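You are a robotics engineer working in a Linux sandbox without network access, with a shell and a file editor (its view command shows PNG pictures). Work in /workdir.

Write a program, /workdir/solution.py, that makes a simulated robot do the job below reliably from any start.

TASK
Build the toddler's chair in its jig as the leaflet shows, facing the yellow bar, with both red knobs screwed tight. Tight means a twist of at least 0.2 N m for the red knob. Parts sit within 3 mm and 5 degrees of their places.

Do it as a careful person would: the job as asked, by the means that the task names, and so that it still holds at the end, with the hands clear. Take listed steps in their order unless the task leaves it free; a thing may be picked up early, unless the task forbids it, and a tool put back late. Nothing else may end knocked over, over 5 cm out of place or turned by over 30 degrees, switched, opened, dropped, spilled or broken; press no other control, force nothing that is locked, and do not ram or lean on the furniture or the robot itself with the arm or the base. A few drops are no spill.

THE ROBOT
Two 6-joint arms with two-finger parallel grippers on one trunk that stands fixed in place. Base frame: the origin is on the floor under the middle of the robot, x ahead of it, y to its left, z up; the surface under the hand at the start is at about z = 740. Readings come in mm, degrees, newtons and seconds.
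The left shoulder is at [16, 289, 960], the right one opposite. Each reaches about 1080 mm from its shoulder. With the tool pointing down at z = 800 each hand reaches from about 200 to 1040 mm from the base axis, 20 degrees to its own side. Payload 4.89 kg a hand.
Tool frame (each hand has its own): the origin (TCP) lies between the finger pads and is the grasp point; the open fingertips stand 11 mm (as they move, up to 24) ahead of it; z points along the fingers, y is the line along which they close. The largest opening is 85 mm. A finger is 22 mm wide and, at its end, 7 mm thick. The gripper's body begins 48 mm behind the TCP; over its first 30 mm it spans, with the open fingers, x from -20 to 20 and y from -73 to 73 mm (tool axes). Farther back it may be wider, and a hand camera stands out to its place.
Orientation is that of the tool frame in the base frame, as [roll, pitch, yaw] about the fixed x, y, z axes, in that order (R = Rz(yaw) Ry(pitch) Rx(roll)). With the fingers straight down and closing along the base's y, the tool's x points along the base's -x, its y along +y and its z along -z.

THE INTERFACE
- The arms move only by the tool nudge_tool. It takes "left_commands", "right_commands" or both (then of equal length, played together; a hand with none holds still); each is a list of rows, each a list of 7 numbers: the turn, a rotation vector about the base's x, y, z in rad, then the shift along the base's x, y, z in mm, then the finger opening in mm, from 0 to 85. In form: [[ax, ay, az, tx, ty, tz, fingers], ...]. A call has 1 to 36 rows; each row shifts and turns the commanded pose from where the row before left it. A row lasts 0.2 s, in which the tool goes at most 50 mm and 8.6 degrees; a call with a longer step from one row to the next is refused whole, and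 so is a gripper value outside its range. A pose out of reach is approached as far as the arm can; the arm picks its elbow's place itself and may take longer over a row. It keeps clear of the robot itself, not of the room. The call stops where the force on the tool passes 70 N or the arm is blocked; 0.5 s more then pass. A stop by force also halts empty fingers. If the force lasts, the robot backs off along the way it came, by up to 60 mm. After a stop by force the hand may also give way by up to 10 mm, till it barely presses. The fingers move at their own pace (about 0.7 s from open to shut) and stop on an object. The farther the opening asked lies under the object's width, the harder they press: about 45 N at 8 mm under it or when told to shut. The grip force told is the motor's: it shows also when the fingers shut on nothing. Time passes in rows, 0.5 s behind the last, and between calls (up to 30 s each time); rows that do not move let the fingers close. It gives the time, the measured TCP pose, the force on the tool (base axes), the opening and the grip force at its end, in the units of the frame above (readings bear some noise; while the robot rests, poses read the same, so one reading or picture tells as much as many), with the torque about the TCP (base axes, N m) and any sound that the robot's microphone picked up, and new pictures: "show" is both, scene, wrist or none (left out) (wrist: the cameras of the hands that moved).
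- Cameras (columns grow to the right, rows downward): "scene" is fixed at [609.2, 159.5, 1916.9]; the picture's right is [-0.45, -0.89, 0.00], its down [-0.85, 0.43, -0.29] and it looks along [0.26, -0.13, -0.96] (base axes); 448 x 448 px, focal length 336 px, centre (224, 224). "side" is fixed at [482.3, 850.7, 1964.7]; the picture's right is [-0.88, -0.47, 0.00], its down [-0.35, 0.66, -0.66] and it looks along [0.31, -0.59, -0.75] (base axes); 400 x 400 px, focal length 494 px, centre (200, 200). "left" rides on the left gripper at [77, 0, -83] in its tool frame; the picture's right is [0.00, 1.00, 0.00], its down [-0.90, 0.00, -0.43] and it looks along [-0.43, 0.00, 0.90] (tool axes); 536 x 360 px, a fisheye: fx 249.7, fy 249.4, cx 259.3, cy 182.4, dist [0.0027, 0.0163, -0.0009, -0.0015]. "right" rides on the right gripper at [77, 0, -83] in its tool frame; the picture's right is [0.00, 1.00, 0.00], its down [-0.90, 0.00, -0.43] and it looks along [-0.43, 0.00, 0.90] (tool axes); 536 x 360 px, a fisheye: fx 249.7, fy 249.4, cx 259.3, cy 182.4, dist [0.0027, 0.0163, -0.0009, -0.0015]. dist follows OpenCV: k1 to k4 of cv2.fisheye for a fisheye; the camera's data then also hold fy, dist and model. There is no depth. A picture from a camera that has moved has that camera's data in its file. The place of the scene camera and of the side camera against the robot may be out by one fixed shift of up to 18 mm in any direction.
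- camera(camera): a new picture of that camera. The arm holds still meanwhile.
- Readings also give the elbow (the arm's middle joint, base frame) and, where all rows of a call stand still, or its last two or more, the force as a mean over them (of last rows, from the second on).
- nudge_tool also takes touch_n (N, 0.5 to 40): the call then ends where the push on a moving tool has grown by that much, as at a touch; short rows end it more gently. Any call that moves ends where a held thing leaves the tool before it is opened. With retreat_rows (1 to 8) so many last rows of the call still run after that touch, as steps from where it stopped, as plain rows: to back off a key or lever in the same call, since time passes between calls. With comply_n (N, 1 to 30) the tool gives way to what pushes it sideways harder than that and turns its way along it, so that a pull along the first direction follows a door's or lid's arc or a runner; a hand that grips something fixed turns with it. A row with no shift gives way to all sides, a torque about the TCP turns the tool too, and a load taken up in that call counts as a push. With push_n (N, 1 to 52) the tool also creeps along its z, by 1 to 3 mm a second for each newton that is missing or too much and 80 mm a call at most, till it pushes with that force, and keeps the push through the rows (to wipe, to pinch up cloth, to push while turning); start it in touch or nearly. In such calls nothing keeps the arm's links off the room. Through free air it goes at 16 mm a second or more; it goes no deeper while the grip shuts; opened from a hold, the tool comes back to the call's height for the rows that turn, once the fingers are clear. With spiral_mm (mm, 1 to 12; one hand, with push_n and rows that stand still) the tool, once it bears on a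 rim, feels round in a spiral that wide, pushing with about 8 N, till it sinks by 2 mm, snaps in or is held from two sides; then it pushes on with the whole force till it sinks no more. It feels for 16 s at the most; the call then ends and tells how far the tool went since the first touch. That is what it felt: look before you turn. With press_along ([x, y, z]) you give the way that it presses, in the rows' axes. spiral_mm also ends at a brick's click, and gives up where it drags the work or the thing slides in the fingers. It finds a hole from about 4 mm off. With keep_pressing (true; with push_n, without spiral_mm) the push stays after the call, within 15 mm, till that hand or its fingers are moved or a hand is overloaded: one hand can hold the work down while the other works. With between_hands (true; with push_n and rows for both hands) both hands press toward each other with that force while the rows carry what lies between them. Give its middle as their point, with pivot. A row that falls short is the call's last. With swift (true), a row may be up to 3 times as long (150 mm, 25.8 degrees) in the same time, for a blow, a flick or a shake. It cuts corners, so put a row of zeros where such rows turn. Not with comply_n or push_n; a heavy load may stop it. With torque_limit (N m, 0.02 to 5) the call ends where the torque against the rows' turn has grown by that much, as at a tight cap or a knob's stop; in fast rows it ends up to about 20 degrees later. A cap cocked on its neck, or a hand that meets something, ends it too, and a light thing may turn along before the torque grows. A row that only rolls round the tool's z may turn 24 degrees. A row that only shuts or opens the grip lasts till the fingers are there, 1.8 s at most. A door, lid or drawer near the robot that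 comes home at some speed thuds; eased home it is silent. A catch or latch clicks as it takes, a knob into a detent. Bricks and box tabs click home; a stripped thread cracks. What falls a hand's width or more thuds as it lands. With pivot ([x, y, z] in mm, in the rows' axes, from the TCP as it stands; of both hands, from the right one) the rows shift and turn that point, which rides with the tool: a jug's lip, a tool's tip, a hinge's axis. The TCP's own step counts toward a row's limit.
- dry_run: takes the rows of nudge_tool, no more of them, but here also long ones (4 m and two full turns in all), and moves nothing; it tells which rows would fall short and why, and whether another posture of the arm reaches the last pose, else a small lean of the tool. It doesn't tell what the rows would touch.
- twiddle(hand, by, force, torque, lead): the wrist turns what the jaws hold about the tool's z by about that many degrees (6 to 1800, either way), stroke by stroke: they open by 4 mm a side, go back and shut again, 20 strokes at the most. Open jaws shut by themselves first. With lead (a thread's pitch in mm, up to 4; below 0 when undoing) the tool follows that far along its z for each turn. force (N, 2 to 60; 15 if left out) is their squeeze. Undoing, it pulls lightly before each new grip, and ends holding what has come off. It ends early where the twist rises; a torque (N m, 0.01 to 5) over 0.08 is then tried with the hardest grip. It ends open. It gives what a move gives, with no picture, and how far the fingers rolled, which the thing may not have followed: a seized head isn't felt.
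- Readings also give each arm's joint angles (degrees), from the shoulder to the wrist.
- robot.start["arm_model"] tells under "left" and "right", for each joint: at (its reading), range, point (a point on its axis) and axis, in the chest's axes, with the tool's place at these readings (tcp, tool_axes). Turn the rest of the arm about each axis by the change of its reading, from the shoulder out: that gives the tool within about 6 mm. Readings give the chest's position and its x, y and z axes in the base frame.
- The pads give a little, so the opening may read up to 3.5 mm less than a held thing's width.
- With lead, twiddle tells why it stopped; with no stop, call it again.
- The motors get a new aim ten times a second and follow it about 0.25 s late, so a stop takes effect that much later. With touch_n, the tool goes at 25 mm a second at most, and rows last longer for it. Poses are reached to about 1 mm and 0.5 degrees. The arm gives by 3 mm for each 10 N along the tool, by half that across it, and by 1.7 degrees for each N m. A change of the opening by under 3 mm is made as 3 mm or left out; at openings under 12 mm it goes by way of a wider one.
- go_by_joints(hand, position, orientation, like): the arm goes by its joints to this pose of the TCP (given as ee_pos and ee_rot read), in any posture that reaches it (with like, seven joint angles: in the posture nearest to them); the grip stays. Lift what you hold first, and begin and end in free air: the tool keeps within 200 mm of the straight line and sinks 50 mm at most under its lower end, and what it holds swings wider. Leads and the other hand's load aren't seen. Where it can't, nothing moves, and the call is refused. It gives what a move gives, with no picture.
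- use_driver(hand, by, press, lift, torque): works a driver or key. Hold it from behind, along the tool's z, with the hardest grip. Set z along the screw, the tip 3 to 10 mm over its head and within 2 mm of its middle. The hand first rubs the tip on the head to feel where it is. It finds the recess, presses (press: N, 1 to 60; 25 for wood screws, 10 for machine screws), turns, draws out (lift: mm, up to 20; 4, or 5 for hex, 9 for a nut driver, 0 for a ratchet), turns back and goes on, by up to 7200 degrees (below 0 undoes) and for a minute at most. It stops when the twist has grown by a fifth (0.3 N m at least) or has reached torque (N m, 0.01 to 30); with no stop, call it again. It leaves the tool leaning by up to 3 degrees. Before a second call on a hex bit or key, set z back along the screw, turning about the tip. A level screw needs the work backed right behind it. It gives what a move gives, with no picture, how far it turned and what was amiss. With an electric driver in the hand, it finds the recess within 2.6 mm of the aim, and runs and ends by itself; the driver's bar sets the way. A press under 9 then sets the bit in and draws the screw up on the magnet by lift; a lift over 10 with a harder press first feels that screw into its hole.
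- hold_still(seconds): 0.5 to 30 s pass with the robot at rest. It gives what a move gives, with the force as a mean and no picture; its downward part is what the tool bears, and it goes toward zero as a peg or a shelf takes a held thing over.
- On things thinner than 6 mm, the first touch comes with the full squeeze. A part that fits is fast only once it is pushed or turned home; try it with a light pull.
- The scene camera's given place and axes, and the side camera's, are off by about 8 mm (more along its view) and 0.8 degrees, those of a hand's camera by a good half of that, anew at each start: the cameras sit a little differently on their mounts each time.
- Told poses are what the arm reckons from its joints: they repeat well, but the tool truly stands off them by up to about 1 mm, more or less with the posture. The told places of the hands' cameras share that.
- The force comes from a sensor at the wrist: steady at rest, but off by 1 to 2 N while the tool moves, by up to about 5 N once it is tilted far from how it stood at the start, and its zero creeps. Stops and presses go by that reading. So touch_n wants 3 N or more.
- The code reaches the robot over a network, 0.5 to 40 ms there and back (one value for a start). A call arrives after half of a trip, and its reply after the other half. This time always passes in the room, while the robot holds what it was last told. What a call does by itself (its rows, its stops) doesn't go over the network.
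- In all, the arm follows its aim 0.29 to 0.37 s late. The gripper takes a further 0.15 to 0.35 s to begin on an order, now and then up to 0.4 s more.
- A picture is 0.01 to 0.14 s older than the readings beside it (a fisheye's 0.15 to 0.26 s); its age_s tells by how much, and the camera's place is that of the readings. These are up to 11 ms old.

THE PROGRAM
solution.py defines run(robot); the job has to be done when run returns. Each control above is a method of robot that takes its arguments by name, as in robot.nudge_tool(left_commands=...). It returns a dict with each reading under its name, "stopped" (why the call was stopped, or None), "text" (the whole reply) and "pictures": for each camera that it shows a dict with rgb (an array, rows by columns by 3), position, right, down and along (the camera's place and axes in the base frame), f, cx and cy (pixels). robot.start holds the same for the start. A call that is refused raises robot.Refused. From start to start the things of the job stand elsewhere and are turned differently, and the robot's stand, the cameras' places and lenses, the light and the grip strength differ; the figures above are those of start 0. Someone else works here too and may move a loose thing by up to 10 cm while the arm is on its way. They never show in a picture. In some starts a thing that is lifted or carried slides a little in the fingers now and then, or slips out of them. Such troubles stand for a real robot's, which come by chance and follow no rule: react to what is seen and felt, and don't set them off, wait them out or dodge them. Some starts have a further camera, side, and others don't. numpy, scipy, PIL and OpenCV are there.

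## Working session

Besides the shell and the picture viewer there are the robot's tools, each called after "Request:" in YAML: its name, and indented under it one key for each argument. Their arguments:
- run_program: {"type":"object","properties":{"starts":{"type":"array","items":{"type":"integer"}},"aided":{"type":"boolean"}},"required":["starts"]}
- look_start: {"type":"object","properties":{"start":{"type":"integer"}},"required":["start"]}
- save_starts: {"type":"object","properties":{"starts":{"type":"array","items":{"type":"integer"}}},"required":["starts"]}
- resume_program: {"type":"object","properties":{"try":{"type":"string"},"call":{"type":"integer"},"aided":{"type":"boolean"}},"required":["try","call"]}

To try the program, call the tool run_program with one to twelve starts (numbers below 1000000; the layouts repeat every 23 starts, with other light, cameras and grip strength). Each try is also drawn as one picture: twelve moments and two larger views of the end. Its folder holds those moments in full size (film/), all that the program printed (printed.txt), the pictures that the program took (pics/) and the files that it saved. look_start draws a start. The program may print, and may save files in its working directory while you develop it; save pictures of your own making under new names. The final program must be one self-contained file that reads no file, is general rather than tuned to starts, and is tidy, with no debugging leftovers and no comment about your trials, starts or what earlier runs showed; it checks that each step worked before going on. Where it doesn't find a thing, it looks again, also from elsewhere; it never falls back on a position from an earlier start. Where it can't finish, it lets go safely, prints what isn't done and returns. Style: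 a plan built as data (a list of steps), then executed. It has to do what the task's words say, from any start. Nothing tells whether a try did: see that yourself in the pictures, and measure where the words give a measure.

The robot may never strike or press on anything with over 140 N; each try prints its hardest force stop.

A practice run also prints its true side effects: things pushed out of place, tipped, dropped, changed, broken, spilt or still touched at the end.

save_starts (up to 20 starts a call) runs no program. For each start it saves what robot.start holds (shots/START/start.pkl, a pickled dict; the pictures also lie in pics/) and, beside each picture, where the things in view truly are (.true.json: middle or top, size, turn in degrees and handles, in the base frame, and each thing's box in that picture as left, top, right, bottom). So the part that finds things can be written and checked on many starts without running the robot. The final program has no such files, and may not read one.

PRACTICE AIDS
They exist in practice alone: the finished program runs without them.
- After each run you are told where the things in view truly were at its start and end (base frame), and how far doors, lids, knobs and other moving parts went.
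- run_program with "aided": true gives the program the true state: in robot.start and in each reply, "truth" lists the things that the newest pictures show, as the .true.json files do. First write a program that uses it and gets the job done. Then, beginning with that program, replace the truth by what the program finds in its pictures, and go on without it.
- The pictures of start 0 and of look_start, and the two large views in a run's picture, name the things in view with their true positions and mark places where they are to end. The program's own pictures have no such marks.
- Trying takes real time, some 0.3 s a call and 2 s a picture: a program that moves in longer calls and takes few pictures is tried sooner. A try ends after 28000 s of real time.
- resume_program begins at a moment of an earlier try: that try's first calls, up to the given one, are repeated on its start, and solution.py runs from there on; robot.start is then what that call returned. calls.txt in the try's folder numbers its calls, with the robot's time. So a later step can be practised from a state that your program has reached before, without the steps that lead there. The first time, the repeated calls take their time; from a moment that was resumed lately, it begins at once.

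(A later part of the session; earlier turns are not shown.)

```bash
cd /workdir && cat src/f_grasp.py src/g_plan.py
```

```text
# ---------------------------------------------------------------------------
# Grasps: tool poses in the frame of a part
# ---------------------------------------------------------------------------

class Grasps:
    """Grasps across one width, each in all turns that the part's symmetry allows.

    rated holds (cost, pose), and the entry where the fingers come in at another pose than they hold the part at.
    A rough grasp turns the part in the fingers as they shut, and is good only for fetching it nearer.
    """

    def __init__(self, kind, width, opening, rated, rough=False):
        self.width, self.opening, self.rough = width, opening, rough
        spins = np.array([turn("z", 360 * k / SYMMETRY[kind]) for k in range(SYMMETRY[kind])])
        self.poses, self.entries = (np.array([spins @ row[column] for row in rated]) for column in (1, -1))
        self.costs = np.array([row[0] for row in rated])


def by_tips(point, width, tilt, roll):
    """The tool, leaning along x, with the lowest corners of its pads at the height of the point."""
    tips = np.add(point, 11 * abs(math.sin(math.radians(tilt))) * UP)
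    return tool_pose(tips, 0, tilt, roll) @ shift(z=-pad_tip(width))


def peg_grasps(kind, width, heights, best_tilt):
    """Deep in the fingers, or so shallow that the tips clear a table on which the peg lies."""
    rated = []
    for (rank, z), tilt, roll in itertools.product(enumerate(heights), (30, 40, 50, 60, 75, 90), (0, 180)):
        cost, pose = 0.3 * rank + abs(tilt - best_tilt) / 30 + roll / 150, tool_pose((0, 0, z), 0, tilt, roll)
        corner = width / 2 - 2.3 - 11 * math.cos(math.radians(tilt))
        rated += [(cost, pose @ shift(z=-6)), (cost + 1.5, shift(corner) @ pose @ shift(z=-pad_tip(width)))]
    return [Grasps(kind, width, round(width) + 14, rated)]


def bar_grasps(kind, places):
    """Across a bar's width or height from either face, and rough ones that lean over a bar too far off."""
    _, width, height = np.ptp(SHAPES[kind].skin, axis=0)
    families = []
    for across, deep, rolls in ((width, height, (0, 180)), (height, width, (90, 270))):
        rated = [(abs(x) / 30 + abs(tilt) / 60 + flip / 900 + (roll > 0),
                  about((0, 0, height / 2), turn("x", roll)) @ by_tips((x, 0, (height - deep) / 2 + 2.5), across, tilt, flip))
                 for x in places for tilt in (0, 15, 30, 45, 55, 64) for flip in (0, 180) for roll in rolls]
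        families.append(Grasps(kind, across, round(across) + 16, rated))
    rated, opening = [], round(width) + 18
    for x, tilt, flip, side, leaning, skew in itertools.product(
            places, (0, 20, 40, 55), (0, 180), (-1, 1), (6, 10, 13, 17, 21, 28, 35), (0, 12)):
        pose = turn("z", side * skew) @ turn("x", side * leaning) @ tool_pose((0, 0, 0), 0, tilt, flip)
        corners = apply(pose, [(u, v * (gap / 2 + thick), pad_tip(gap)) for gap, thick in ((width, 0), (opening, 7))
                               for v in (-1, 1) for u in (-11, 11)])
        pads = corners[:4].reshape(2, 2, 3)
        middle, rise = pads[np.arange(2), pads[..., 2].argmin(1)], 1.8 - corners[:, 2].min()
        if middle[:, 2].max() + rise < height - 3.5 and (tilt or not skew):
            rated.append((2 + abs(x) / 80 + tilt / 100 + leaning / 10 + skew / 12,
                          by_tips((x, 0, middle[:, 2].mean() + rise), width, tilt, flip),
                          shift(x - middle[:, 0].mean(), -middle[:, 1].mean(), rise) @ pose))
    return families + [Grasps(kind, width, opening, rated, rough=True)]


# The seat is scooped off its stand: the lower finger slides under its front edge and lifts it, then the fingers shut.
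SCOOP_LIFT = shift(5, 0, 45) @ about((-113, 0, 0.5), turn("y", -12))


def seat_grasps():
    return [Grasps("seat", 16, 40, [(0, tool_pose((-113, 0, 8), 0, 90, roll), tool_pose((-102, 0, 17.5), 0, 64, roll))
                                    for roll in (90, -90)])]


@functools.lru_cache(maxsize=None)
def grasps_of(kind):
    if kind == "seat":
        return seat_grasps()
    if kind == "knob":
        rated = [(abs(tilt - 53) / 15, by_tips((4 + 11 * math.cos(math.radians(tilt)), 0, 2.2), 27, tilt, 0))
                 for tilt in (45, 53, 60, 66)]
        return [Grasps(kind, 27, 39, rated)]
    if kind in BARS:
        return bar_grasps(kind, {"side": (24, -24, 45, -45, 70, -70), "cross": (0, 30, -30, 55, -55, 102, -102, 111, -111),
                                 "rail": (0, 22, -22, 45, -45, 70, -70, 100, -100)}[kind])
    return peg_grasps(kind, *{"leg": (22, (116, 98), 40), "post": (22, (146, 128), 50), "spindle": (17.6, (112, 135), 50)}[kind])


# ---------------------------------------------------------------------------
# Planning: routes, and by which hand and grasp a part gets where
# ---------------------------------------------------------------------------

MARGIN, HOVER, STANDOFF = 16.0, 14.0, 60.0
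SCOOP_ROOM = Shape([box((-300, -110), 110, (-22, 60))])
APPROACH = ((0, 1.2), (6, 3.5), (16, 3.5), (30, 4), (45, 5), (STANDOFF, 7))


def moved(poses, by):
    result = np.array(poses, float)
    result[..., :3, 3] += by
    return result


def arm_at(hand, tool, opening):
    """The gripper and the links of an arm, as things."""
    return [Thing("gripper", np.eye(4), gripper_shape(round(opening)), hand),
            Thing("links", np.eye(4), Postures(hand, tool).shape())]


class Room:
    """What one hand has to stay clear of: the loose things, and the other arm with its load at some poses of its tool."""

    def __init__(self, hand, things, other_tools=(), other_opening=85):
        self.hand = hand
        self.solids = Solids([(thing, thing.pose) for thing in things if thing.hand is None])
        loads = [thing for thing in things if thing.hand == other(hand)]
        self.other_arm = Solids([(thing, tool @ thing.pose if thing.hand else thing.pose) for tool in other_tools
                                 for thing in arm_at(other(hand), tool, other_opening) + loads])

    def clearances(self, poses, opening, load=None, spare=0.0):
        """How far gripper, load and arm stay from everything at each pose, up to MARGIN; negative out of reach."""
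        result = np.where(Postures(self.hand, poses).spare > spare, MARGIN, -999.0)
        reached, gripper = np.flatnonzero(result > 0), gripper_shape(round(opening)).body
        for start in range(0, len(reached), 150):
            which = reached[start:start + 150]
            arm, gaps = Postures(self.hand, poses[which]), []
            for solids, extra in ((self.solids, 0), (self.other_arm, 20)):
                gaps += [solids.clearances(gripper, poses[which], MARGIN + extra) - extra,
                         arm.clearances(solids, MARGIN + extra) - extra]
                if load:
                    gaps.append(solids.clearances(load.shape.body, poses[which] @ load.pose, MARGIN + extra) - extra)
            result[which] = np.min(gaps, 0)
        return result

    def access(self, poses, grasps, part, rise=0.0):
        """For tool poses at a part: how easily open fingers get in and out (-inf for not at all), and the way out.

        With rise, the shut fingers also have to come down from that high.
        """
        flat, own = poses.reshape(-1, 4, 4), Solids([(part, part.pose)])
        ease, ways = np.full(len(flat), -np.inf), np.zeros((len(flat), 3))
        usable = np.flatnonzero(self.clearances(flat, grasps.width, spare=3) > 1.2)
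        for height in np.linspace(0, rise, 4)[1:] if rise else ():
            usable = usable[self.clearances(moved(flat[usable], height * UP), grasps.width, spare=3) > 3]
        back = -flat[:, :3, 2]
        for way in (back, np.tile(UP, (len(flat), 1)), unit(back * (1, 1, 0))):
            live, total = usable[np.isinf(ease[usable]) & (np.linalg.norm(way[usable], axis=1) > 0.5)], np.zeros(len(flat))
            for distance, margin in APPROACH:
                there = moved(flat[live], distance * way[live])
                gaps = self.clearances(there, grasps.opening)
                total[live] += gaps
                live = live[(gaps > margin) & (own.clearances(gripper_shape(grasps.opening).body, there, 2) > 0.5)]
            ease[live], ways[live] = 1.5 * total[live] / (MARGIN * len(APPROACH)), way[live]
        spare = np.minimum(Postures(self.hand, flat).spare, Postures(self.hand, moved(flat, rise * UP)).spare)
        ease += 1.5 * np.sqrt(np.clip(spare, 0, 50) / 50) + 0.2 * dot(flat[:, :3, 2], unit((flat[:, :3, 3] - SHOULDER[self.hand]) * (1, 1, 0)))
        return ease.reshape(poses.shape[:-2]), ways.reshape(poses.shape[:-2] + (3,))

    def route(self, start, goal, opening, load=None):
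        """Tool poses of a free way from start to goal, or None. Near its ends the way may be as tight as they are."""
        ends, rng = np.array([start, goal]), np.random.default_rng(0)
        at_ends = self.clearances(ends, opening, load, spare=-30)

        def free(poses):
            away = np.linalg.norm(poses[None, :, :3, 3] - ends[:, None, :3, 3], axis=2)
            needed = np.minimum((at_ends[:, None] - 1.2 + 0.15 * np.maximum(away - 40, 0)).min(0), MARGIN - 1)
            return (self.clearances(poses, opening, load, spare=-30) > needed) & (
                Postures(self.hand, poses).spare > np.minimum(0, Postures(self.hand, ends).spare.min() - 1))

        attitudes = (start, goal, between(start, goal, 0.5)[0], tool_pose((0, 0, 0), 0, 30))
        nodes = [moved(end, (-back, 0, up)) for end in ends for back in (0, 70, 170) for up in (0, 40, 100, 170, 260)][1:]
        nodes = [start, goal] + nodes + [moved(end, -80 * end[:3, 2]) for end in ends]
        nodes += [frame((x, y, z), pose[:3, :3]) for pose in attitudes for y in ends[:, 1, 3]
                  for x, z in ((650, 1000), (680, 1150))]
        for _ in range(3):
            path = lazy_path(np.array(nodes), free)
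            if path is not None:
                return path
            for end in [start, goal] * 20:
                jog = moved(about(end[:3, 3], turn("z", rng.uniform(-15, 15))) @ end, rng.uniform(-20, 20, 3) * (1, 1, 0))
                roam = tool_pose(moved(end, rng.uniform((-250, -150, 0), (50, 150, 300)))[:3, 3],
                                 *rng.uniform((-70, 0, -90), (70, 60, 90)))
                nodes += [jog, moved(jog, 70 * UP), roam]
        return None


def lazy_path(nodes, free):
    """The shortest way from the first node to the second over the others, testing only the stretches that it tries."""
    nodes = nodes[(np.arange(len(nodes)) < 2) | free(nodes)]
    cosine = (np.einsum("aij,bij->ab", nodes[:, :3, :3], nodes[:, :3, :3]) - 1) / 2
    costs = np.linalg.norm(nodes[:, None, :3, 3] - nodes[:, :3, 3], axis=2) + 120 * np.arccos(np.clip(cosine, -1, 1)) + 25
    costs[cosine < -0.9], tested = 0, set()
    for _ in range(250):
        before = dijkstra(costs, indices=1, return_predecessors=True)[1]
        if before[0] < 0:
            break
        path = [0]
        while path[-1] != 1:
            path.append(before[path[-1]])
        for a, b in zip(path, path[1:]):
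            if (a, b) not in tested and not all(free(line(nodes[a], nodes[b], *pace)).all() for pace in ((40, 15), (7, 3))):
                costs[a, b] = costs[b, a] = 0
                break
            tested.add((a, b))
        else:
            return nodes[path]
    return None


class Transfer:
    """How one hand takes a part, and the pose that it brings the part to."""

    def __init__(self, hand, part, grasps, index, way, goal, score):
        self.hand, self.part, self.grasps, self.way, self.goal, self.score = hand, part, grasps, way, goal, score
        self.entry, self.hold = grasps.entries[index], grasps.poses[index]


def without(things, *gone):
    return [thing for thing in things if thing not in gone]


class Transfers:
    """All ways to take a part where it lies."""

    def __init__(self, part, things):
        self.part, self.rooms = part, [Room(hand, without(things, part)) for hand in HANDS]
        self.takings = {}

    def taking(self, room, grasps):
        """The grasps that can be had, the best first, with their ease and way in each turn."""
        if (room, grasps) not in self.takings:
            ease, ways = room.access(self.part.pose @ grasps.entries, grasps, self.part)
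            ease -= grasps.costs[:, None]
            rows = np.argsort(-ease.max(1))[:np.isfinite(ease).any(1).sum()]
            self.takings[room, grasps] = rows, ease[rows], ways[rows]
        return self.takings[room, grasps]

    def exist(self):
        return any(len(self.taking(room, grasps)[0]) for grasps in grasps_of(self.part.kind) for room in self.rooms)

    def to(self, goal, rise, staging=False):
        """The best transfer to the goal, coming down from rise above it, or None."""
        best = None
        for grasps, room in itertools.product(grasps_of(self.part.kind), self.rooms):
            if grasps.rough and (not staging or best and not best.grasps.rough):
                continue
            rows, taking, ways = (column[:60 if staging else None] for column in self.taking(room, grasps))
            if len(rows):
                starts, ends = self.part.pose @ grasps.poses[rows], goal @ grasps.poses[rows]
                leaving = room.access(ends, grasps, Thing(self.part.kind, goal), rise)[0]
                alike = np.einsum("naij,nbij->nab", starts[..., :3, :3], ends[..., :3, :3])
                scores = taking[:, :, None] + leaving[:, None, :] + 0.2 * alike
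                n, a, b = np.unravel_index(scores.argmax(), scores.shape)
                if scores.max() > (best.score if best else -np.inf):
                    spun = ends[n, b] @ inverse(grasps.poses[rows[n], a])
                    best = Transfer(room.hand, self.part, grasps, (rows[n], a), ways[n, a], spun, scores.max())
        return best


def first(things, kind):
    return next(thing for thing in things if thing.kind == kind)


def staging_spots(kind, tip, things):
    """Free poses for a part on the table, unlike each other, the roomiest near the jig's front first."""
    table, jig, body = first(things, "table"), first(things, "jig"), SHAPES[kind].body
    low, high, rest = table.shape.skin.min(0), table.shape.skin.max(0), resting(kind, tip, TABLE_Z)
    places = itertools.product(np.arange(low[0] + 45, 1000, 25), np.arange(low[1] + 170, high[1] - 170, 35), (0,))
    yaws = range(0, 360 // SYMMETRY[kind] if tip[2, 2] > 0.99 else 360, 30)
    spots = np.array([frame(place) @ turn("z", yaw) @ rest for place in places for yaw in yaws])
    solids = Solids([(thing, thing.pose) for thing in without(things, table) if not thing.hand])
    gaps = np.concatenate([solids.clearances(body, spots[k:k + 200], 45) for k in range(0, len(spots), 200)])
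    front = (body.centres @ spots[:, 0, :3].T - body.radii[:, None]).min(0) + spots[:, 0, 3]
    costs = np.linalg.norm(spots[:, :2, 3] - (690, jig.pose[1, 3] - 120), axis=1) - 6 * gaps
    spots = spots[[k for k in np.argsort(costs) if gaps[k] > 18 and front[k] > low[0] + 15]]
    while len(spots):
        yield spots[0]
        spots = spots[np.linalg.norm(spots[:, :3] @ (100, 0, 0, 0) - spots[0, :3] @ (100, 0, 0, 0), axis=1)
                      + np.linalg.norm(spots[:, :3, 3] - spots[0, :3, 3], axis=1) > 85]


def tips_for(part):
    """The attitudes in which to set a part down, the best first; a peg is laid flat."""
    if part.kind in PEGS:
        return TIPS[part.kind][1:]
    return sorted(TIPS[part.kind], key=lambda tip: -tip[2, :3] @ part.pose[2, :3])


def staging(part, things, later, goal, rise):
    """A transfer that sets the part down on the table so that it can go on to the goal among the later things."""
    transfers, later, choices = Transfers(part, things), without(later, part), []
    scoop_room = [Thing("room", seat.pose, SCOOP_ROOM) for seat in things if seat.kind == "seat" and seat.pose[2, 3] < 800]
    if transfers.exist():
        for spot in itertools.islice(staging_spots(part.kind, tips_for(part)[0], without(things, part) + later + scoop_room), 30):
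            transfer = transfers.to(spot, HOVER, staging=True)
            onward = transfer and Transfers(Thing(part.kind, transfer.goal), later).to(goal, rise)
            if onward:
                choices.append((transfer.score + onward.score, transfer))
            if len(choices) == 4:
                break
    return max(choices, key=lambda choice: choice[0])[1] if choices else None


def blockers(part, things, loose):
    """As few as possible of the nearby loose things without which the part could be taken."""
    middle, gone = pivot_of(part)[:3, 3], []
    for thing in sorted(without(loose, part), key=lambda thing: np.linalg.norm(pivot_of(thing)[:3, 3] - middle))[:8]:
        gone.append(thing)
        if Transfers(part, without(things, *gone)).exist():
            for spared in gone[:-1]:
                if Transfers(part, without(things, *without(gone, spared))).exist():
                    gone.remove(spared)
            return gone
    return []
```

```bash
cd /workdir && cat src/h_cell.py src/j_run.py hooks.py lib.py build.py lg.sh py
```

```text
# ---------------------------------------------------------------------------
# The robot: readings, moves and pictures
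# ---------------------------------------------------------------------------

class Mishap(Exception):
    """Something did not go as planned."""


class Cell:
    def __init__(self, robot):
        self.robot, self.reply = robot, robot.start
        self.aims = {hand: self.tool(hand) for hand in HANDS}
        self.openings = {hand: min(85.0, self.gap(hand)) for hand in HANDS}
        self.cameras, self.last_views = {hand: Camera() for hand in HANDS}, {}

    def tool(self, hand):
        axes = Rotation.from_euler("xyz", self.reply[hand + "_ee_rot"], degrees=True).as_matrix()
        return frame(self.reply[hand + "_ee_pos"], axes)

    def gap(self, hand):
        return max(0.0, self.reply[hand + "_finger_gap"])

    def torque_about(self, hand, point):
        """The torque on the tool about the upright axis through a point."""
        lever = self.tool(hand)[:3, 3] - point
        return self.reply[hand + "_ft_torque"][2] + np.cross(lever, self.reply[hand + "_contact_force"])[2] / 1000

    def play(self, hand, poses, **options):
        """Send the tool through the poses, one a row; returns why it stopped early, if it did."""
        for start in range(0, len(poses), 36):
            chunk = poses[start:start + 36]
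            rows = [[*rotation_between(a, b).tolist(), *(b - a)[:3, 3].tolist(), float(self.openings[hand])]
                    for a, b in zip([self.aims[hand], *chunk], chunk)]
            try:
                self.reply = self.robot.nudge_tool(**{hand + "_commands": rows}, **options)
            except self.robot.Refused as refusal:
                raise Mishap(f"a move was refused: {refusal}") from refusal
            distance, angle = gap_between(self.tool(hand), chunk[-1])
            stopped = self.reply["stopped"] or (distance > 12 or angle > 5) and "the arm fell short"
            self.aims[hand] = self.tool(hand) if stopped else chunk[-1]
            if stopped:
                return stopped
        return None

    def glide(self, hand, goal, pace=1.0):
        """Go straight to the goal through free air, starting and ending gently."""
        distance, angle = gap_between(self.aims[hand], goal)
        count = 1 + math.ceil(max(distance / 30, angle / 5.3) / pace)
        shares = (1 - np.cos(np.linspace(0, math.pi, count + 1)[1:])) / 2
        stopped = self.play(hand, between(self.aims[hand], goal, [*shares, 1]))
        if stopped:
            raise Mishap(stopped)
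        distance, angle = gap_between(self.tool(hand), goal)
        if distance > 1.5 or angle > 0.7:
            self.aims[hand] = self.tool(hand)

    def feel(self, hand, goal, force, step=1.0):
        """Go slowly towards the goal till a touch of that force; returns the distance left."""
        self.play(hand, line(self.aims[hand], goal, step, 1.0)[1:], touch_n=force)
        return gap_between(self.tool(hand), goal)[0]

    def grip(self, hand, opening):
        if opening != self.openings[hand]:
            self.openings[hand] = opening
            self.play(hand, [self.aims[hand]])

    def arms(self, tools):
        return [thing for hand in HANDS for thing in arm_at(hand, tools[hand], self.gap(hand))]

    def look(self, *hands):
        """Views of this moment by the cameras of these hands."""
        tools, offsets = {hand: self.tool(hand) for hand in HANDS}, {hand: Offset() for hand in HANDS}
        for hand in hands:
            picture = self.robot.camera(camera=hand)["pictures"][hand]
            self.last_views[hand] = View(picture, hand, self.cameras[hand], tools, offsets, self.arms(tools))
        return [self.last_views[hand] for hand in hands]


# ---------------------------------------------------------------------------
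# The plan
# ---------------------------------------------------------------------------

PLACES = [
    *[Place("leg", shift(x, y, 6), entry=20) for x, y in LEG_SPOTS],
    *[Place("side", shift(0, y, 56), entry=100) for y in (85, -85)],
    Place("cross", shift(0, 0, 56) @ turn("z", 90), entry=16),
    Place("seat", shift(SEAT_X, 0, 140), entry=16, drop=9),
    *[Place("spindle", shift(BACK_X, y, 141), entry=15) for y in SPINDLE_Y],
    *[Place("post", shift(BACK_X, y, 141), entry=15) for y in POST_Y],
    Place("rail", shift(BACK_X, 0, 306) @ turn("z", 90), entry=46),
    *[Place("knob", shift(BACK_X, y, 340), entry=12, drop=6) for y in POST_Y],
]

Step = collections.namedtuple("Step", "name action arguments", defaults=[()])
PLAN = [
    Step("look over the table", Job.survey),
    Step("lay out the bars", Job.lay_out),
    *[Step(f"fit a {place.kind}", Job.build, (place,)) for place in PLACES],
    *[Step("tighten a knob", Job.tighten, (place,)) for place in PLACES if place.kind == "knob"],
    Step("clear the hands", Job.clear_hands),
]


def run(robot):
    job = Job(robot)
    for index, step in enumerate(PLAN):
        for attempt in range(4):
            try:
                if attempt:
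                    job.recover()
                step.action(job, *step.arguments)
                break
            except Mishap as mishap:
                print(f"{step.name}: {mishap}")
        else:
            print("Not done:", ", ".join(step.name for step in PLAN[index:]))
            return
    print("The chair is built.")


# ---- development hooks ----
import pickle, time, traceback
_LOG = open("log.txt", "w"); _N = [0]; _T0 = time.time()
np.set_printoptions(suppress=True, linewidth=200, precision=2)
def say(*a):
    _LOG.write(" ".join(str(x) for x in a) + "\n"); _LOG.flush()
def pstr(P): return "%s rpy%s" % (P[:3, 3].round(1), Rotation.from_matrix(P[:3, :3]).as_euler("xyz", degrees=True).round(1))
def _wrap(cls, name, after=None, before=None):
    f = getattr(cls, name)
    def g(self, *a, **k):
        if before: before(self, *a, **k)
        r = f(self, *a, **k)
        if after: after(self, r, *a, **k)
        return r
    setattr(cls, name, g)
def _play(self, r, hand, poses, **k):
    L = self.reply; _N[0] += -(-len(poses) // 36)
    say("    #%d %.0fs" % (_N[0], L["time"]), hand[0], len(poses), k or "", pstr(self.tool(hand)), "dev", (self.tool(hand) - poses[-1])[:3, 3].round(1), np.degrees(rotation_between(poses[-1], self.tool(hand))).round(2), "F", L[hand + "_contact_force"], "T", L[hand + "_ft_torque"], "g", L[hand + "_finger_gap"], (r or "")[:90], L.get("heard", ""))
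_wrap(Cell, "play", _play)
_JOB = []
def _look(self, views, *hands):
    _N[0] += len(hands); job = _JOB[0]
    state = dict(things=[(t.kind, t.pose.copy(), t.hand, None if t.kind in SHAPES else [(s.pose, s.half, s.material) for s in t.shape.solids]) for t in job.things],
                 built={PLACES.index(p): job.things.index(t) for p, t in job.built.items()},
                 cams={h: (c.pose, c.table_colour) for h, c in self.cameras.items()},
                 reply={k: v for k, v in self.reply.items() if k not in ("pictures", "text")},
                 pictures={v.hand: v.picture for v in views})
    pickle.dump(state, open("look%04d.pkl" % _N[0], "wb"))
    say("    look%04d" % _N[0], hands)
_wrap(Cell, "look", _look)
_wrap(Job, "__init__", lambda self, r, robot: _JOB.append(self))
_support = support
_LAST = []
def support(edges, thing):
    r = _support(edges, thing); _LAST[:] = (_LAST + ["%.2f/%d" % r])[-2:]; return r
_wrap(Job, "gauge", lambda self, r, part, place: say("  gauge", part.kind, _LAST, "vs home", pstr(inverse(self.home(place)) @ r), "hold", pstr(part.pose), "offs", [o.pose[:3, 3].round(1) for o in self.cell.last_views["left"].offsets.values()]))
_wrap(Job, "confirm", lambda self, r, views, thing, sp: say("  confirm", thing.kind, r, _LAST[-1], pstr(thing.pose)))
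_wrap(Job, "search", lambda self, r, kind, views: say("  search", kind, r and pstr(r.pose)))
_wrap(Job, "take", None, lambda self, t: say("  take", t.part.kind, t.hand, "rough" * t.grasps.rough, "score %.1f" % t.score, pstr(t.part.pose), "way", t.way, "goal", pstr(t.goal)))
_wrap(Job, "insert", lambda self, r, *a: say("  insert", r))
_is_at = Job.is_at
def _at(pose, goal, kind):
    r = _is_at(pose, goal, kind); say("  is_at", r, _LAST[-1], pstr(inverse(goal) @ pose)); return r
Job.is_at = staticmethod(_at)
_wrap(Job, "recover", None, lambda self: say("RECOVER"))
_wrap(Job, "watch", lambda self, r, *a: say("  watching"))
def _step(step):
    def action(job, *a):
        say("STEP", step.name, "call", _N[0], "real %.0f cpu %.0f" % (time.time() - _T0, time.process_time()), "cams", [pstr(c.pose) for c in job.cell.cameras.values()])
        try: return step.action(job, *a)
        except Mishap as m: say("MISHAP", m); raise
    return Step(step.name, action, step.arguments)
PLAN[:] = [_step(s) for s in PLAN]
import glob,pickle,time
for _f in sorted(glob.glob('/workdir/src/[a-y]_*.py')): exec(compile(open(_f).read(),_f,'exec'))
from PIL import Image, ImageDraw
from dev import tile
import scn
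def true_scene(s,tr=None): return scn.true_scene(globals(),s,tr)
def mkview(pic,cam,state,cams,offsets=None):
    tools={h:frame(state[h+'_ee_pos'],Rotation.from_euler('xyz',state[h+'_ee_rot'],degrees=True).as_matrix()) for h in HANDS}
    robot=[Thing('robot',np.eye(4),gripper_shape(round(max(0,state[h+'_finger_gap']))),h) for h in HANDS]+[Thing('robot',np.eye(4),Postures(h,tools[h]).shape()) for h in HANDS]
    return View(pic,cam,cams[cam],tools,offsets or {h:Offset() for h in HANDS},robot)
def loadview(path,cams):
    r=pickle.load(open(path,'rb')); cam=list(r['pictures'])[0]
    return mkview(r['pictures'][cam],cam,r['state'],cams)
def survey(s,run='017'):
    cams={h:Camera() for h in HANDS}
    views=[mkview(*list(r['pictures'].items())[0][::-1],r['state'],cams) for r in pickle.load(open(f'runs/{run}_start{s}/survey.pkl','rb'))]
    return cams,views
def T(kind,x,y,z,yaw=0): return Thing(kind,shift(x,y,z)@turn('z',yaw))
def pstr(P): return '%s rpy%s'%(P[:3,3].round(2),Rotation.from_matrix(P[:3,:3]).as_euler('xyz',degrees=True).round(2))
def overlay(view,edges,sc=2,crop=None,label=''):
    im=Image.fromarray(np.asarray(view.picture['rgb'])); im=im.resize((int(im.width*sc),int(im.height*sc)),Image.BICUBIC); d=ImageDraw.Draw(im)
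    for e in edges:
        if e.view is not view or not len(e.local): continue
        px=(view.project(e.points())+0.5)*sc; m=e.misses()
        for p,mi,w in zip(px,m,e.weight):
            c=(0,0,255) if w<0.05 else (0,255,0) if abs(mi)<0.6 else (255,140,0) if abs(mi)<1.3 else (255,0,0)
            d.rectangle([p[0]-1,p[1]-1,p[0],p[1]],fill=c)
    if crop: im=im.crop([c*sc for c in crop])
    im=im.rotate(180)
    ImageDraw.Draw(im).text((4,4),label,fill=(255,0,255))
    return im
np.set_printoptions(suppress=True,linewidth=170,precision=2)
class _Rob:
    class Refused(Exception): pass
def loadjob(path):
    st=pickle.load(open(path,'rb')); r=_Rob(); r.start=st['reply']; job=Job(r)
    job.things=[Thing(k,p,None if sol is None else Shape([Solid(a,b,c,False,False) for a,b,c in sol]),h) for k,p,h,sol in st['things']]
    job.built={PLACES[i]:job.things[j] for i,j in st['built'].items()}
    for h,(p,c) in st['cams'].items(): job.cell.cameras[h].pose=p; job.cell.cameras[h].table_colour=c
    r.camera=lambda camera:{'pictures':st['pictures']}
    views=job.cell.look(*st['pictures'])
    return job,views
import glob,sys
parts=[open(f).read() for f in sorted(glob.glob('/workdir/src/[a-y]_*.py'))]
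parts+=[open(f).read() for f in sys.argv[1:]]
open('/workdir/solution.py','w').write(''.join(parts))
#!/bin/bash
# lg.sh run_dir pattern before after
grep -n -m${5:-1} -B$3 -A$4 -- "$2" runs/$1/log.txt | sed -E "s/cams.*//; s/offs.*//; s/ +/ /g; s/\[ /[/g; s/ \]/]/g; s/^[0-9]+[-:] ?//; s/\{'touch_n': ([0-9.]+)\}/t\1/; s/; the comm.*//" | cut -c1-${W:-165}
#!/bin/bash
PYTHONPATH=$PYTHONPATH:/workdir OMP_NUM_THREADS=1 OPENBLAS_NUM_THREADS=1 exec python "$@"
```

```bash
cd /workdir && cat src/i_job.py
```

```text
# ---------------------------------------------------------------------------
# The job: what is known of the table, and the actions that the plan is made of
# ---------------------------------------------------------------------------

# Poses of the left tool as (position, azimuth, tilt); those of the right tool mirror them.
PARK = ((560, 480, 1120), 0, 10)
OVERLOOKS = (((700, 400, 1120), 0, 5), ((900, 380, 1070), -65, 25), ((870, 150, 1080), -40, 10),
             ((700, 40, 1060), -15, 25), ((780, 20, 1070), 35, 20))
# Tool poses whose camera looks past the fingers at the origin: by direction, then by distance.
LOOKOUTS = np.array([[tool_pose((0, 0, 0), azimuth, tilt, roll) @ shift(0.3 * away - 77, 0, 83 - 0.95 * away)
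                      for away in (190, 250, 320)]
                     for azimuth in range(0, 360, 20)
                     for tilt, roll in ((5, 0), (25, 0), (45, 0), (60, 0), (60, 180), (85, 180), (75, 90), (75, -90))])

TOOL_SPREADS = spreads(0.8, 0.8, 0.8, 0.12, 0.12, 0.12)
HOLD_SPREADS = spreads(3, 0.4, 3, 1, 3, 1)
SLIDES = grid(spreads(15, 0, 15, pitch=18), spreads(2.5, 1, 2.5, 1, 2, 1))
CONFIRMED = 0.5
THREAD_LEAD, TIGHT = 1.0, 0.32


def mirrored(hand, position, azimuth, tilt):
    side = 1 if hand == "left" else -1
    return tool_pose(np.multiply(position, (1, side, 1)), side * azimuth, tilt)


def misplacement(kind, pose, goal):
    """Distance and angle by which a part is off a goal, whichever of its like turns it has."""
    middle = frame(SHAPES[kind].body.middle)
    angles = [gap_between(pose, goal @ turn("z", 360 * k / SYMMETRY[kind]))[1] for k in range(SYMMETRY[kind])]
    tilt = lean(inverse(goal) @ pose)
    return gap_between(pose @ middle, goal @ middle)[0], tilt if SYMMETRY[kind] > 4 else min(angles)


class Place:
    """Where a part belongs in the jig's frame. It meets the others at entry above that, and is let go at drop."""

    def __init__(self, kind, home, entry, drop=0.0):
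        self.kind, self.home, self.entry, self.drop = kind, home, entry, drop
        self.rise = entry - drop + HOVER


class Job:
    def __init__(self, robot):
        self.cell, self.built, self.surveys, self.transfer = Cell(robot), {}, 0, None
        self.things = [Thing("unseen", np.eye(4), Shape([box((540, 1300), 1800, (700, 1000))]))]

    # What is known

    def home(self, place):
        return first(self.things, "jig").pose @ place.home

    def goal(self, place):
        return moved(self.home(place), place.drop * UP)

    def loose(self, *kinds):
        return [thing for thing in without(self.things, *self.built.values()) if thing.kind in kinds and not thing.hand]

    def load(self, hand):
        return next((thing for thing in self.things if thing.hand == hand), None)

    def room(self, hand, *also):
        """The room of a hand, with the other arm where it is and at further poses of its tool."""
        return Room(hand, self.things, [self.cell.tool(other(hand)), *also], self.cell.gap(other(hand)))

    def later(self, place):
        """The things as they will stand when it is the turn of a place."""
        earlier = [p for p in PLACES[:PLACES.index(place)] if p not in self.built]
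        used = self.loose(*{p.kind for p in earlier} - {place.kind})
        return without(self.things, *used) + [Thing(p.kind, self.home(p)) for p in earlier]

    # Moving about

    def travel(self, hand, goal, opening=None):
        """Go to the goal by a free route, and arrive with that opening."""
        load = self.load(hand)
        if opening is not None:
            self.cell.grip(hand, min(opening, self.cell.openings[hand]))
        path = self.room(hand).route(self.cell.tool(hand), goal, self.cell.gap(hand), load)
        if path is None:
            raise Mishap("there is no free way")
        for pose in path[1:]:
            gap = self.cell.gap(hand)
            self.cell.glide(hand, pose, 0.6 if load else 1.0)
            if load and self.cell.gap(hand) < gap - 6:
                raise Mishap(f"the {load.kind} slipped out")
        if opening is not None:
            self.cell.grip(hand, opening)

    def park(self, hand):
        if gap_between(self.cell.tool(hand), mirrored(hand, *PARK))[0] > 10:
            self.travel(hand, mirrored(hand, *PARK), 85)

    # Finding things

    def overview(self):
        """Views of the table from above, from somewhat other places each time."""
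        views, rng = [], np.random.default_rng(self.surveys)
        for hand in HANDS:
            self.park(other(hand))
            for overlook in OVERLOOKS:
                pose = moved(mirrored(hand, *overlook), min(self.surveys, 1) * rng.uniform((-50, -50, -20), (20, 50, 30)))
                poses = np.array([moved(pose, (-back, 0, back / 2)) for back in (0, 60, 120, 180)])
                for pose in poses[self.room(hand).clearances(poses, 85) >= MARGIN][:1]:
                    self.travel(hand, pose, 85)
                    views += self.cell.look(hand)
            self.park(hand)
        self.surveys += 1
        return views

    def find_fixtures(self, views):
        """Find the table and the large things on it, and with them how the cameras sit."""
        for hand, camera in self.cell.cameras.items():
            camera.table_colour = table_colour([view for view in views if view.hand == hand])
        things, mounts = [table_top(views)], {camera: spreads(4, 4, 4, 0.5, 0.5, 0.5) for camera in self.cell.cameras.values()}
        for kind, floor in (("seat", TABLE_Z + 22), ("jig", TABLE_Z), ("leaflet", TABLE_Z - 1.5), ("rack", TABLE_Z)):
            thing, share = find(kind, [resting(kind, np.eye(4), floor)], views, things, {} if kind == "leaflet" else mounts)
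            if share > 0.4:
                things.append(thing)
            elif kind != "leaflet":
                raise Mishap(f"the {kind} was not found")
        things += [Thing(kind, first(things, "rack").pose @ socket) for kind, socket in RACK_SOCKETS]
        marks = [thing for thing in things if thing.kind not in ("table", "leaflet")]
        free = {**mounts, **{thing: spreads(5, 5, yaw=3) for thing in marks},
                **{view.offsets[view.hand]: 0.6 * TOOL_SPREADS for view in views}}
        fit(views, marks, free, things, (6, 4, 2.5))
        self.things = things + [Thing("stand", moved(first(things, "seat").pose, -22 * UP))]

    def confirm(self, views, thing, spread):
        """Fit a thing to the views; False where they show that it is not there."""
        free = {thing: spread, **({views[0].offsets[views[0].hand]: TOOL_SPREADS} if len(views) == 1 else {})}
        share, count = support(fit(views, [thing], free, self.things), thing)
        return share > CONFIRMED or count < 15

    def search(self, kind, views):
        """Look for a part that lies as it came, else for one that lies any other way."""
        floors = [TABLE_Z, TABLE_Z + 24] + [self.home(p)[2, 3] + 16 for p in self.built if p.kind == "seat"]
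        usual = resting(kind, np.eye(4), TABLE_Z + (22 if kind in ("seat", "knob") else 0))
        thing, share = find(kind, [usual], views, self.things)
        if share < 0.68:
            rests = [resting(kind, tip, floor) for tip in TIPS[kind] for floor in floors]
            another, its_share = find(kind, rests, views, self.things)
            if its_share > share + 0.04:
                thing, share = another, its_share
        return thing if share > CONFIRMED else None

    def survey(self):
        """Bring what is known up to date with new views."""
        views = self.overview()
        if not self.loose("jig"):
            self.find_fixtures(views)
        for leaflet in self.loose("leaflet"):
            self.confirm(views, leaflet, spreads(20, 20, yaw=5))
        for part in self.loose(*KIT):
            if not self.confirm(views, part, spreads(3, 3, yaw=2)):
                self.things.remove(part)
        for kind, count in KIT.items():
            for _ in range(count - sum(thing.kind == kind for thing in self.things)):
                self.things += filter(None, [self.search(kind, views)])

    def sight(self, hand, part):
        """Fix where a part lies from close by."""
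        before, views = part.pose, self.cell.look(hand)
        if not self.confirm(views, part, spreads(1.5, 1.5, yaw=1.5)) or misplacement(part.kind, part.pose, before)[0] > 8:
            raise Mishap(f"the {part.kind} is not where it was")

    # Taking and leaving

    def take(self, transfer):
        hand, part, grasps, self.transfer = transfer.hand, transfer.part, transfer.grasps, transfer
        self.park(other(hand))
        self.travel(hand, moved(part.pose @ transfer.entry, STANDOFF * transfer.way), grasps.opening)
        self.sight(hand, part)
        entry = part.pose @ transfer.entry
        self.cell.glide(hand, moved(entry, 40 * transfer.way))
        if self.cell.feel(hand, entry, 7, step=4) > 2:
            self.cell.glide(hand, moved(self.cell.tool(hand), 40 * transfer.way))
            raise Mishap(f"the fingers met something on their way to the {part.kind}")
        if part.kind == "seat":
            self.cell.glide(hand, part.pose @ SCOOP_LIFT @ transfer.entry, 0.2)
        self.cell.grip(hand, 0)
        if not grasps.width - 4 < self.cell.gap(hand) < grasps.width + (10 if grasps.rough else 2.5):
            self.cell.grip(hand, grasps.opening)
            self.cell.glide(hand, moved(entry, STANDOFF * transfer.way))
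            raise Mishap(f"the fingers missed the {part.kind}")
        lifts = np.array([moved(self.cell.aims[hand], height * UP) for height in (3, 10, 20, 35, 50)])
        part.hand, part.pose = hand, inverse(transfer.hold)
        self.cell.glide(hand, lifts[(self.room(hand).clearances(lifts, grasps.width, part) + np.arange(5) / 9).argmax()], 0.4)

    def release(self, part):
        """Open the fingers and draw them back."""
        hand, tool, grasps = part.hand, self.cell.tool(part.hand), self.transfer.grasps
        room, rested = Room(hand, without(self.things, part)), Thing(part.kind, tool @ part.pose)
        ease, way = room.access(tool[None], grasps, rested)
        self.cell.grip(hand, grasps.opening)
        part.hand, part.pose = None, rested.pose
        self.cell.glide(hand, moved(self.cell.aims[hand], STANDOFF * (way[0] if np.isfinite(ease[0]) else -tool[:3, 2])), 0.5)

    def set_down(self, part, spot):
        hand, target = part.hand, spot @ inverse(part.pose)
        self.travel(hand, moved(target, 2 * HOVER * UP))
        self.cell.feel(hand, moved(target, -6 * UP), 3.5, step=1.5)
        self.release(part)
        part.pose = spot
        self.confirm(self.cell.look(hand), part, spreads(6, 6, yaw=5))

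    def put_away(self, part):
        """Get a held part out of the hand: the seat onto its stand, any other onto the table."""
        hand, transfer = part.hand, self.transfer
        if part.kind == "seat":
            rest = moved(first(self.things, "stand").pose, 22 * UP)
            raised = rest @ SCOOP_LIFT @ transfer.entry @ inverse(transfer.hold) @ inverse(part.pose)
            self.travel(hand, moved(raised, 40 * UP))
            self.cell.feel(hand, raised, 5, step=2)
            self.cell.grip(hand, transfer.grasps.opening)
            part.hand, part.pose = None, rest
            self.cell.glide(hand, rest @ transfer.entry, 0.2)
            return self.cell.glide(hand, moved(rest @ transfer.entry, STANDOFF * transfer.way), 0.5)
        room, grasps = Room(hand, without(self.things, part)), transfer.grasps
        spins = np.array([turn("z", 360 * k / SYMMETRY[part.kind]) for k in range(SYMMETRY[part.kind])])
        for tip in tips_for(Thing(part.kind, self.cell.tool(hand) @ part.pose)) + TIPS[part.kind][:1]:
            for spot in itertools.islice(staging_spots(part.kind, tip, self.things), 30):
                ease = room.access(spot @ spins @ inverse(part.pose), grasps, Thing(part.kind, spot), 2 * HOVER)[0]
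                if np.isfinite(ease).any():
                    return self.set_down(part, spot @ spins[ease.argmax()])
        raise Mishap(f"there is no place to put the {part.kind} down")

    def clear_hands(self):
        for hand in sorted(HANDS, key=lambda hand: self.load(hand) is not None):
            part = self.load(hand)
            if part and self.cell.gap(hand) < 6:
                self.things.remove(part)
            elif part:
                self.put_away(part)
            self.park(hand)

    def recover(self):
        self.clear_hands()
        self.survey()

    def stage(self, part, place, later):
        """Move a part to where it can go on to its place; False if there is no way to."""
        transfer = staging(part, self.things, later, self.goal(place), place.rise)
        if transfer:
            self.take(transfer)
            self.set_down(part, transfer.goal)
        return transfer is not None

    def lay_out(self):
        """Fetch those bars nearer that could not be taken to their places when their turn comes."""
        for part in self.loose(*BARS):
            place = next(p for p in PLACES if p.kind == part.kind and p not in self.built)
            if not Transfers(part, self.later(place)).to(self.goal(place), place.rise):
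                self.stage(part, place, self.later(place))

    def transfer_to(self, place):
        """A transfer of some part to the place, after moving it, or what is in its way, if need be."""
        goal = self.goal(place)
        for _ in range(4):
            parts = self.loose(place.kind)
            transfers = [t for t in (Transfers(part, self.things).to(goal, place.rise) for part in parts) if t]
            if transfers:
                return max(transfers, key=lambda transfer: transfer.score)
            if not any(self.stage(part, place, self.things) or self.clear_way(part) for part in parts):
                break
        raise Mishap(f"no {place.kind} can be had")

    def clear_way(self, part):
        for blocker in blockers(part, self.things, self.loose(*without(KIT, "seat"))):
            place = next(p for p in PLACES if p.kind == blocker.kind and p not in self.built)
            if self.stage(blocker, place, self.later(place)):
                return True
        return False

    # Fitting parts

    def marks(self, place):
        """The jig and the built parts that are next to a place."""
        body, home = SHAPES[place.kind].body, self.home(place)[None]
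        return [thing for thing in [first(self.things, "jig"), *self.built.values()]
                if Solids([(thing, thing.pose)]).clearances(body, home, 45)[0] < 45]

    def watch(self, part, place):
        """Bring the other hand's camera to where it tells the most about the hovering part."""
        hand, watcher, marks = part.hand, other(part.hand), self.marks(place)
        poses = moved(LOOKOUTS, moved(self.home(place), place.entry * UP)[:3, 3])
        room = self.room(watcher, moved(self.cell.tool(hand), -place.rise * UP))
        clear = (room.clearances(poses.reshape(-1, 4, 4), 85, spare=10) >= MARGIN).reshape(poses.shape[:2])
        poses = poses[clear.any(1), clear.argmax(1)[clear.any(1)]]
        offsets = {h: Offset() for h in HANDS}
        free = {part: HOLD_SPREADS, **{offset: 2 * TOOL_SPREADS for offset in offsets.values()}}

        def edges_from(camera_hand, pose):
            tools = {hand: self.cell.tool(hand), watcher: pose}
            view = self.cell.last_views[camera_hand].imagined(tools, offsets, self.cell.arms(tools))
            return edges_of([view], marks + [part], self.things)

        own, poses = edges_from(hand, self.cell.tool(watcher)), poses[::1 + len(poses) // 40]
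        for k in np.argsort([doubt(own + edges_from(watcher, pose), part, free) for pose in poses])[:6]:
            if room.route(self.cell.tool(watcher), poses[k], 85) is not None:
                return self.travel(watcher, poses[k], 85)
        raise Mishap("there is no place to watch from")

    def gauge(self, part, place):
        """Find how the part sits in the fingers; returns its pose against the chair."""
        views, marks = self.cell.look(*HANDS), self.marks(place)
        free = {offset: TOOL_SPREADS for offset in views[0].offsets.values()}
        free.update({camera: 0.5 * TOOL_SPREADS for camera in self.cell.cameras.values()})
        fit(views, marks, free, self.things, (5, 3))
        before, fits = part.pose, []
        for has_slid in (False, True):
            part.pose = before
            if has_slid:
                sweep(views, part, self.things, SLIDES)
            share, count = support(fit(views, [part], {part: HOLD_SPREADS}, self.things), part)
            fits.append((share - 0.02 * has_slid, part.pose))
        share, part.pose = max(fits, key=lambda candidate: candidate[0])
        if share < 0.35:
            part.pose = before
            raise Mishap(f"the {part.kind} is not seen in the fingers")
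        fit(views, marks + [part], {**free, part: HOLD_SPREADS}, self.things, (3, 2))
        return views[0].pose_of(part)

    def align(self, part, place, goal):
        """Bring the part straight over its goal; returns the pose of the tool that puts it there."""
        for _ in range(4):
            pose = self.gauge(part, place)
            if SYMMETRY[part.kind] > 4:
                goal = goal @ turn("z", heading(inverse(goal) @ pose))
            target = goal @ inverse(pose) @ self.cell.tool(part.hand)
            distance, angle = misplacement(part.kind, pose, moved(goal, place.rise * UP))
            self.cell.glide(part.hand, moved(target, place.rise * UP), 0.4)
            if distance < 2 and angle < 1.5:
                return target
        raise Mishap(f"the {part.kind} does not stay over its place")

    def insert(self, part, place, target):
        """Lower the part, stirring it a little where it has to find its way in; True if it went all the way."""
        hand, entry = part.hand, place.rise - HOVER
        self.cell.glide(hand, moved(target, (entry + 5) * UP))
        for force in (5, 6, 8):
            self.cell.feel(hand, moved(target, -min(1.5, 3 - place.drop / 3) * UP), force, 2.0 if entry > 50 else 1.0)
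            height = (self.cell.tool(hand) - target)[2, 3]
            if height < 1.3:
                return self.is_at(self.gauge(part, place), self.goal(place), part.kind)
            angles = np.linspace(0, 6 * math.pi, 30)
            stir = np.c_[np.cos(angles), np.sin(angles), np.zeros(30)] * angles[:, None] / 9
            self.cell.play(hand, [moved(target, (height - 1.5) * UP + aside) for aside in [*stir, stir[-1] / 2, 0]])
            if force > 5 and (self.cell.tool(hand) - target)[2, 3] > height - 0.8:
                break
        return False

    @staticmethod
    def is_at(pose, goal, kind):
        distance, angle = misplacement(kind, pose, goal)
        return abs(pose[2, 3] - goal[2, 3]) < 2.5 and distance < 5 and angle < 2.5 + 2 * (kind in ("knob", "post"))

    def build(self, place):
        transfer = self.transfer_to(place)
        hand, part, goal = transfer.hand, transfer.part, transfer.goal
        self.take(transfer)
        self.travel(hand, moved(goal @ inverse(part.pose), place.rise * UP))
        self.watch(part, place)
        for _ in range(4):
            if self.insert(part, place, self.align(part, place, goal)):
                break
            self.cell.glide(hand, moved(self.cell.aims[hand], (place.rise - (self.cell.tool(hand) @ part.pose - goal)[2, 3]) * UP), 0.4)
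        else:
            raise Mishap(f"the {part.kind} does not go in")
        self.release(part)
        home = part.pose = goal if part.kind == "knob" else moved(goal, -place.drop * UP)
        views, marks = self.cell.look(*HANDS), self.marks(place)
        free = {offset: TOOL_SPREADS for offset in views[0].offsets.values()}
        fit(views, marks, free, self.things, (4, 2.5))
        share, _ = support(fit(views, marks + [part], {**free, part: spreads(0.7, 0.7, 4, 1, 1, 1)}, self.things), part)
        if share < CONFIRMED or not self.is_at(part.pose, home, part.kind):
            raise Mishap(f"the {part.kind} is not home")
        part.pose, self.built[place] = home, part

    # Screwing

    def stroke(self, knob, place):
        """A hand, its tool poses in the knob's frame along a long clockwise stroke, and its way in at the first."""
        grasps, best = grasps_of("knob")[0], (0.0,)
        for hand in HANDS:
            room = Room(hand, without(self.things, knob))
            ease, ways = room.access(moved(knob.pose, (self.home(place) - knob.pose)[:3, 3]) @ grasps.poses,
                                     grasps, Thing("knob", self.home(place)), place.drop)
            for row, start, count in itertools.product(range(len(ease)), range(24), range(4, 10)):
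                run = (start - np.arange(count)) % 24
                score = count + 2 * ease[row, run].min() - 2 * grasps.costs[row]
                if score > best[0]:
                    best = (score, hand, grasps.poses[row, run], ways[row, run])
        if len(best) == 1:
            raise Mishap("the knob is out of reach")
        return best[1:]

    def tighten(self, place):
        """Turn a knob stroke by stroke, in small steps near the end of its thread, till it is tight."""
        knob, cell, opening = self.built[place], self.cell, grasps_of("knob")[0].opening
        hand, stations, ways = self.stroke(knob, place)
        self.park(other(hand))
        self.travel(hand, moved(knob.pose @ stations[-1], STANDOFF * ways[-1]), opening)
        self.sight(hand, knob)
        cell.glide(hand, moved(knob.pose @ stations[-1], 40 * ways[-1]))
        if cell.feel(hand, knob.pose @ stations[-1], 7, step=4) > 2:
            raise Mishap("the fingers met something on their way to the knob")

        def swing(poses, lead=0.0, **options):
            path = []
            for pose in poses:
                knob.pose[2, 3] = max(knob.pose[2, 3] - lead * 15 / 360, self.home(place)[2, 3])
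                path += list(between(path[-1] if path else cell.aims[hand], knob.pose @ pose, (0.5, 1)))
            stopped = cell.play(hand, path + path[-1:], **options)
            return stopped, -cell.torque_about(hand, knob.pose[:3, 3])

        idle = [swing([station])[1] for station in stations[::-1]][::-1]
        for _ in range(3600 // (15 * (len(stations) - 1))):
            cell.grip(hand, 10)
            if cell.gap(hand) < 23:
                cell.grip(hand, opening)
                raise Mishap("the fingers missed the knob")
            if knob.pose[2, 3] - self.home(place)[2, 3] > 1.7:
                swing(stations[1:], THREAD_LEAD)
            else:
                for k in range(1, len(stations)):
                    if idle[k] - swing([stations[k]], THREAD_LEAD)[1] > TIGHT:
                        cell.grip(hand, opening)
                        cell.glide(hand, moved(cell.tool(hand), STANDOFF * ways[k]), 0.5)
                        return
            cell.grip(hand, opening)
            swing(stations[-2::-1])
        raise Mishap("the knob does not get tight")
```

```bash
cd /workdir && ls runs/020_start6 | head -40; cat t/k1.py; cat dev.py | head -30; W=200 ./lg.sh 020_start6 "confirm cross False" 6 2
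```

```text
calls.txt
film
film.png
log.txt
look0003.pkl
look0005.pkl
look0007.pkl
look0009.pkl
look0011.pkl
look0014.pkl
look0016.pkl
look0018.pkl
look0020.pkl
look0022.pkl
look0026.pkl
look0037.pkl
look0040.pkl
look0048.pkl
look0053.pkl
look0057.pkl
look0061.pkl
look0070.pkl
look0075.pkl
look0079.pkl
look0084.pkl
look0092.pkl
look0095.pkl
look0100.pkl
look0104.pkl
look0110.pkl
look0118.pkl
look0123.pkl
look0127.pkl
look0132.pkl
look0142.pkl
look0148.pkl
look0152.pkl
look0158.pkl
look0168.pkl
look0174.pkl
from lib import *
import sys
ims=[]
def crop(view,thing,r=40):
    c=view.project(apply(view.pose_of(thing),thing.shape.body.middle)); return [int(c[0]-r),int(c[1]-r),int(c[0]+r),int(c[1]+r)]
for f in sys.argv[1:]:
    job,views=loadjob(f)
    for v in views:
        k=min([x for x in job.things if x.kind=='knob'],key=lambda x:np.linalg.norm(v.project(v.pose_of(x)[:3,3])-(259,190)))
        E=edges_of([v],[k],job.things)
        for e in E: e.match(5)
        ims.append(overlay(v,E,4,crop(v,k),f[-8:-4]))
tile(ims,3)
import numpy as np, pickle, cv2, json
from PIL import Image, ImageDraw
def load(path):
    r=pickle.load(open(path,'rb'))
    return list(r['pictures'].values())[0] if 'pictures' in r else r
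def proj(p,X,C=None,R=None):
    C=np.array(p['position']) if C is None else C
    R=np.array([p['right'],p['down'],p['along']]) if R is None else R
    q=(X-C)@R.T
    if 'dist' in p:
        r=np.hypot(q[...,0],q[...,1])+1e-9; th=np.arctan2(r,q[...,2]); k=p['dist']; t2=th*th
        d=th*(1+t2*(k[0]+t2*(k[1]+t2*(k[2]+t2*k[3]))))/r
        return np.stack([p['f']*d*q[...,0]+p['cx'],p['fy']*d*q[...,1]+p['cy']],-1)
    return np.stack([p['f']*q[...,0]/q[...,2]+p['cx'],p['f']*q[...,1]/q[...,2]+p['cy']],-1)
def ortho(p,o,u,v,ur,vr,sc,grid=10,**k):
    # plane o+a*u+b*v ; a to the right, b up
    a=np.arange(ur[0],ur[1],1/sc); b=np.arange(vr[1],vr[0],-1/sc)
    X=np.array(o)+a[None,:,None]*np.array(u)+b[:,None,None]*np.array(v)
    uv=proj(p,X,**k).astype(np.float32)
    im=Image.fromarray(cv2.remap(p['rgb'],uv[...,0],uv[...,1],cv2.INTER_CUBIC)); d=ImageDraw.Draw(im,'RGBA')
    if grid:
        for t in range(int(np.ceil(ur[0]/grid))*grid,int(ur[1]),grid):
            d.line([((t-ur[0])*sc,0),((t-ur[0])*sc,im.height)],fill=(255,0,255,70)); 
            if t%(2*grid)==0: d.text(((t-ur[0])*sc,0),str(t),fill=(255,0,0))
        for t in range(int(np.ceil(vr[0]/grid))*grid,int(vr[1]),grid):
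            d.line([(0,(vr[1]-t)*sc),(im.width,(vr[1]-t)*sc)],fill=(255,0,255,70)); 
            if t%(2*grid)==0: d.text((0,(vr[1]-t)*sc),str(t),fill=(255,0,0))
    return im
def tile(ims,cols,out='v/a.png'):
    w=max(i.width for i in ims); h=max(i.height for i in ims)
#180 405s r 23 [561.1 -480.3 1121.] rpy[179.8 9.8 -179.9] dev [1.1 -0.3 1.] [0.2 0.2 0.13] F [-0.2, 1.1, -0.2] T [-0.18, 0.0, -0.03] g 52.5 
#181 406s r 1 [561.1 -480.4 1121.] rpy[179.8 9.8 -179.9] dev [0. -0.1 0.] [0. 0. 0.] F [-0.1, 1.0, -0.3] T [-0.17, 0.01, -0.02] g 85.2 
#182 408s l 1 [731.9 181.4 970.1] rpy[179.2 -59.9 -59.3] dev [0. 0.1 0.] [0. 0. 0.] F [-0.3, -0.1, 2.2] T [0.25, 0.17, 0.03] g 39.9 
#183 415s l 29 [649.9 181.4 1000.4] rpy[-179.9 30.2 -179.9] dev [-0.1 0. 0.4] [-0.09 -0.2 0.05] F [-0.3, -0.1, 0.9] T [0.02, 0.01, -0.02] g 39.9 
#184 419s l 19 [939.8 419.7 826.6] rpy[180. 0. 95.9] dev [-0.2 -0.5 -0.1] [0. -0. 0.19] F [-0.6, -0.1, 0.8] T [0.0, -0.08, 0.01] g 39.9 
look0185 ('left',)
confirm cross False 0.39/230 [940.8 419.3 740.] rpy[0. 0. 95.5]
MISHAP the cross is not where it was
RECOVER
```

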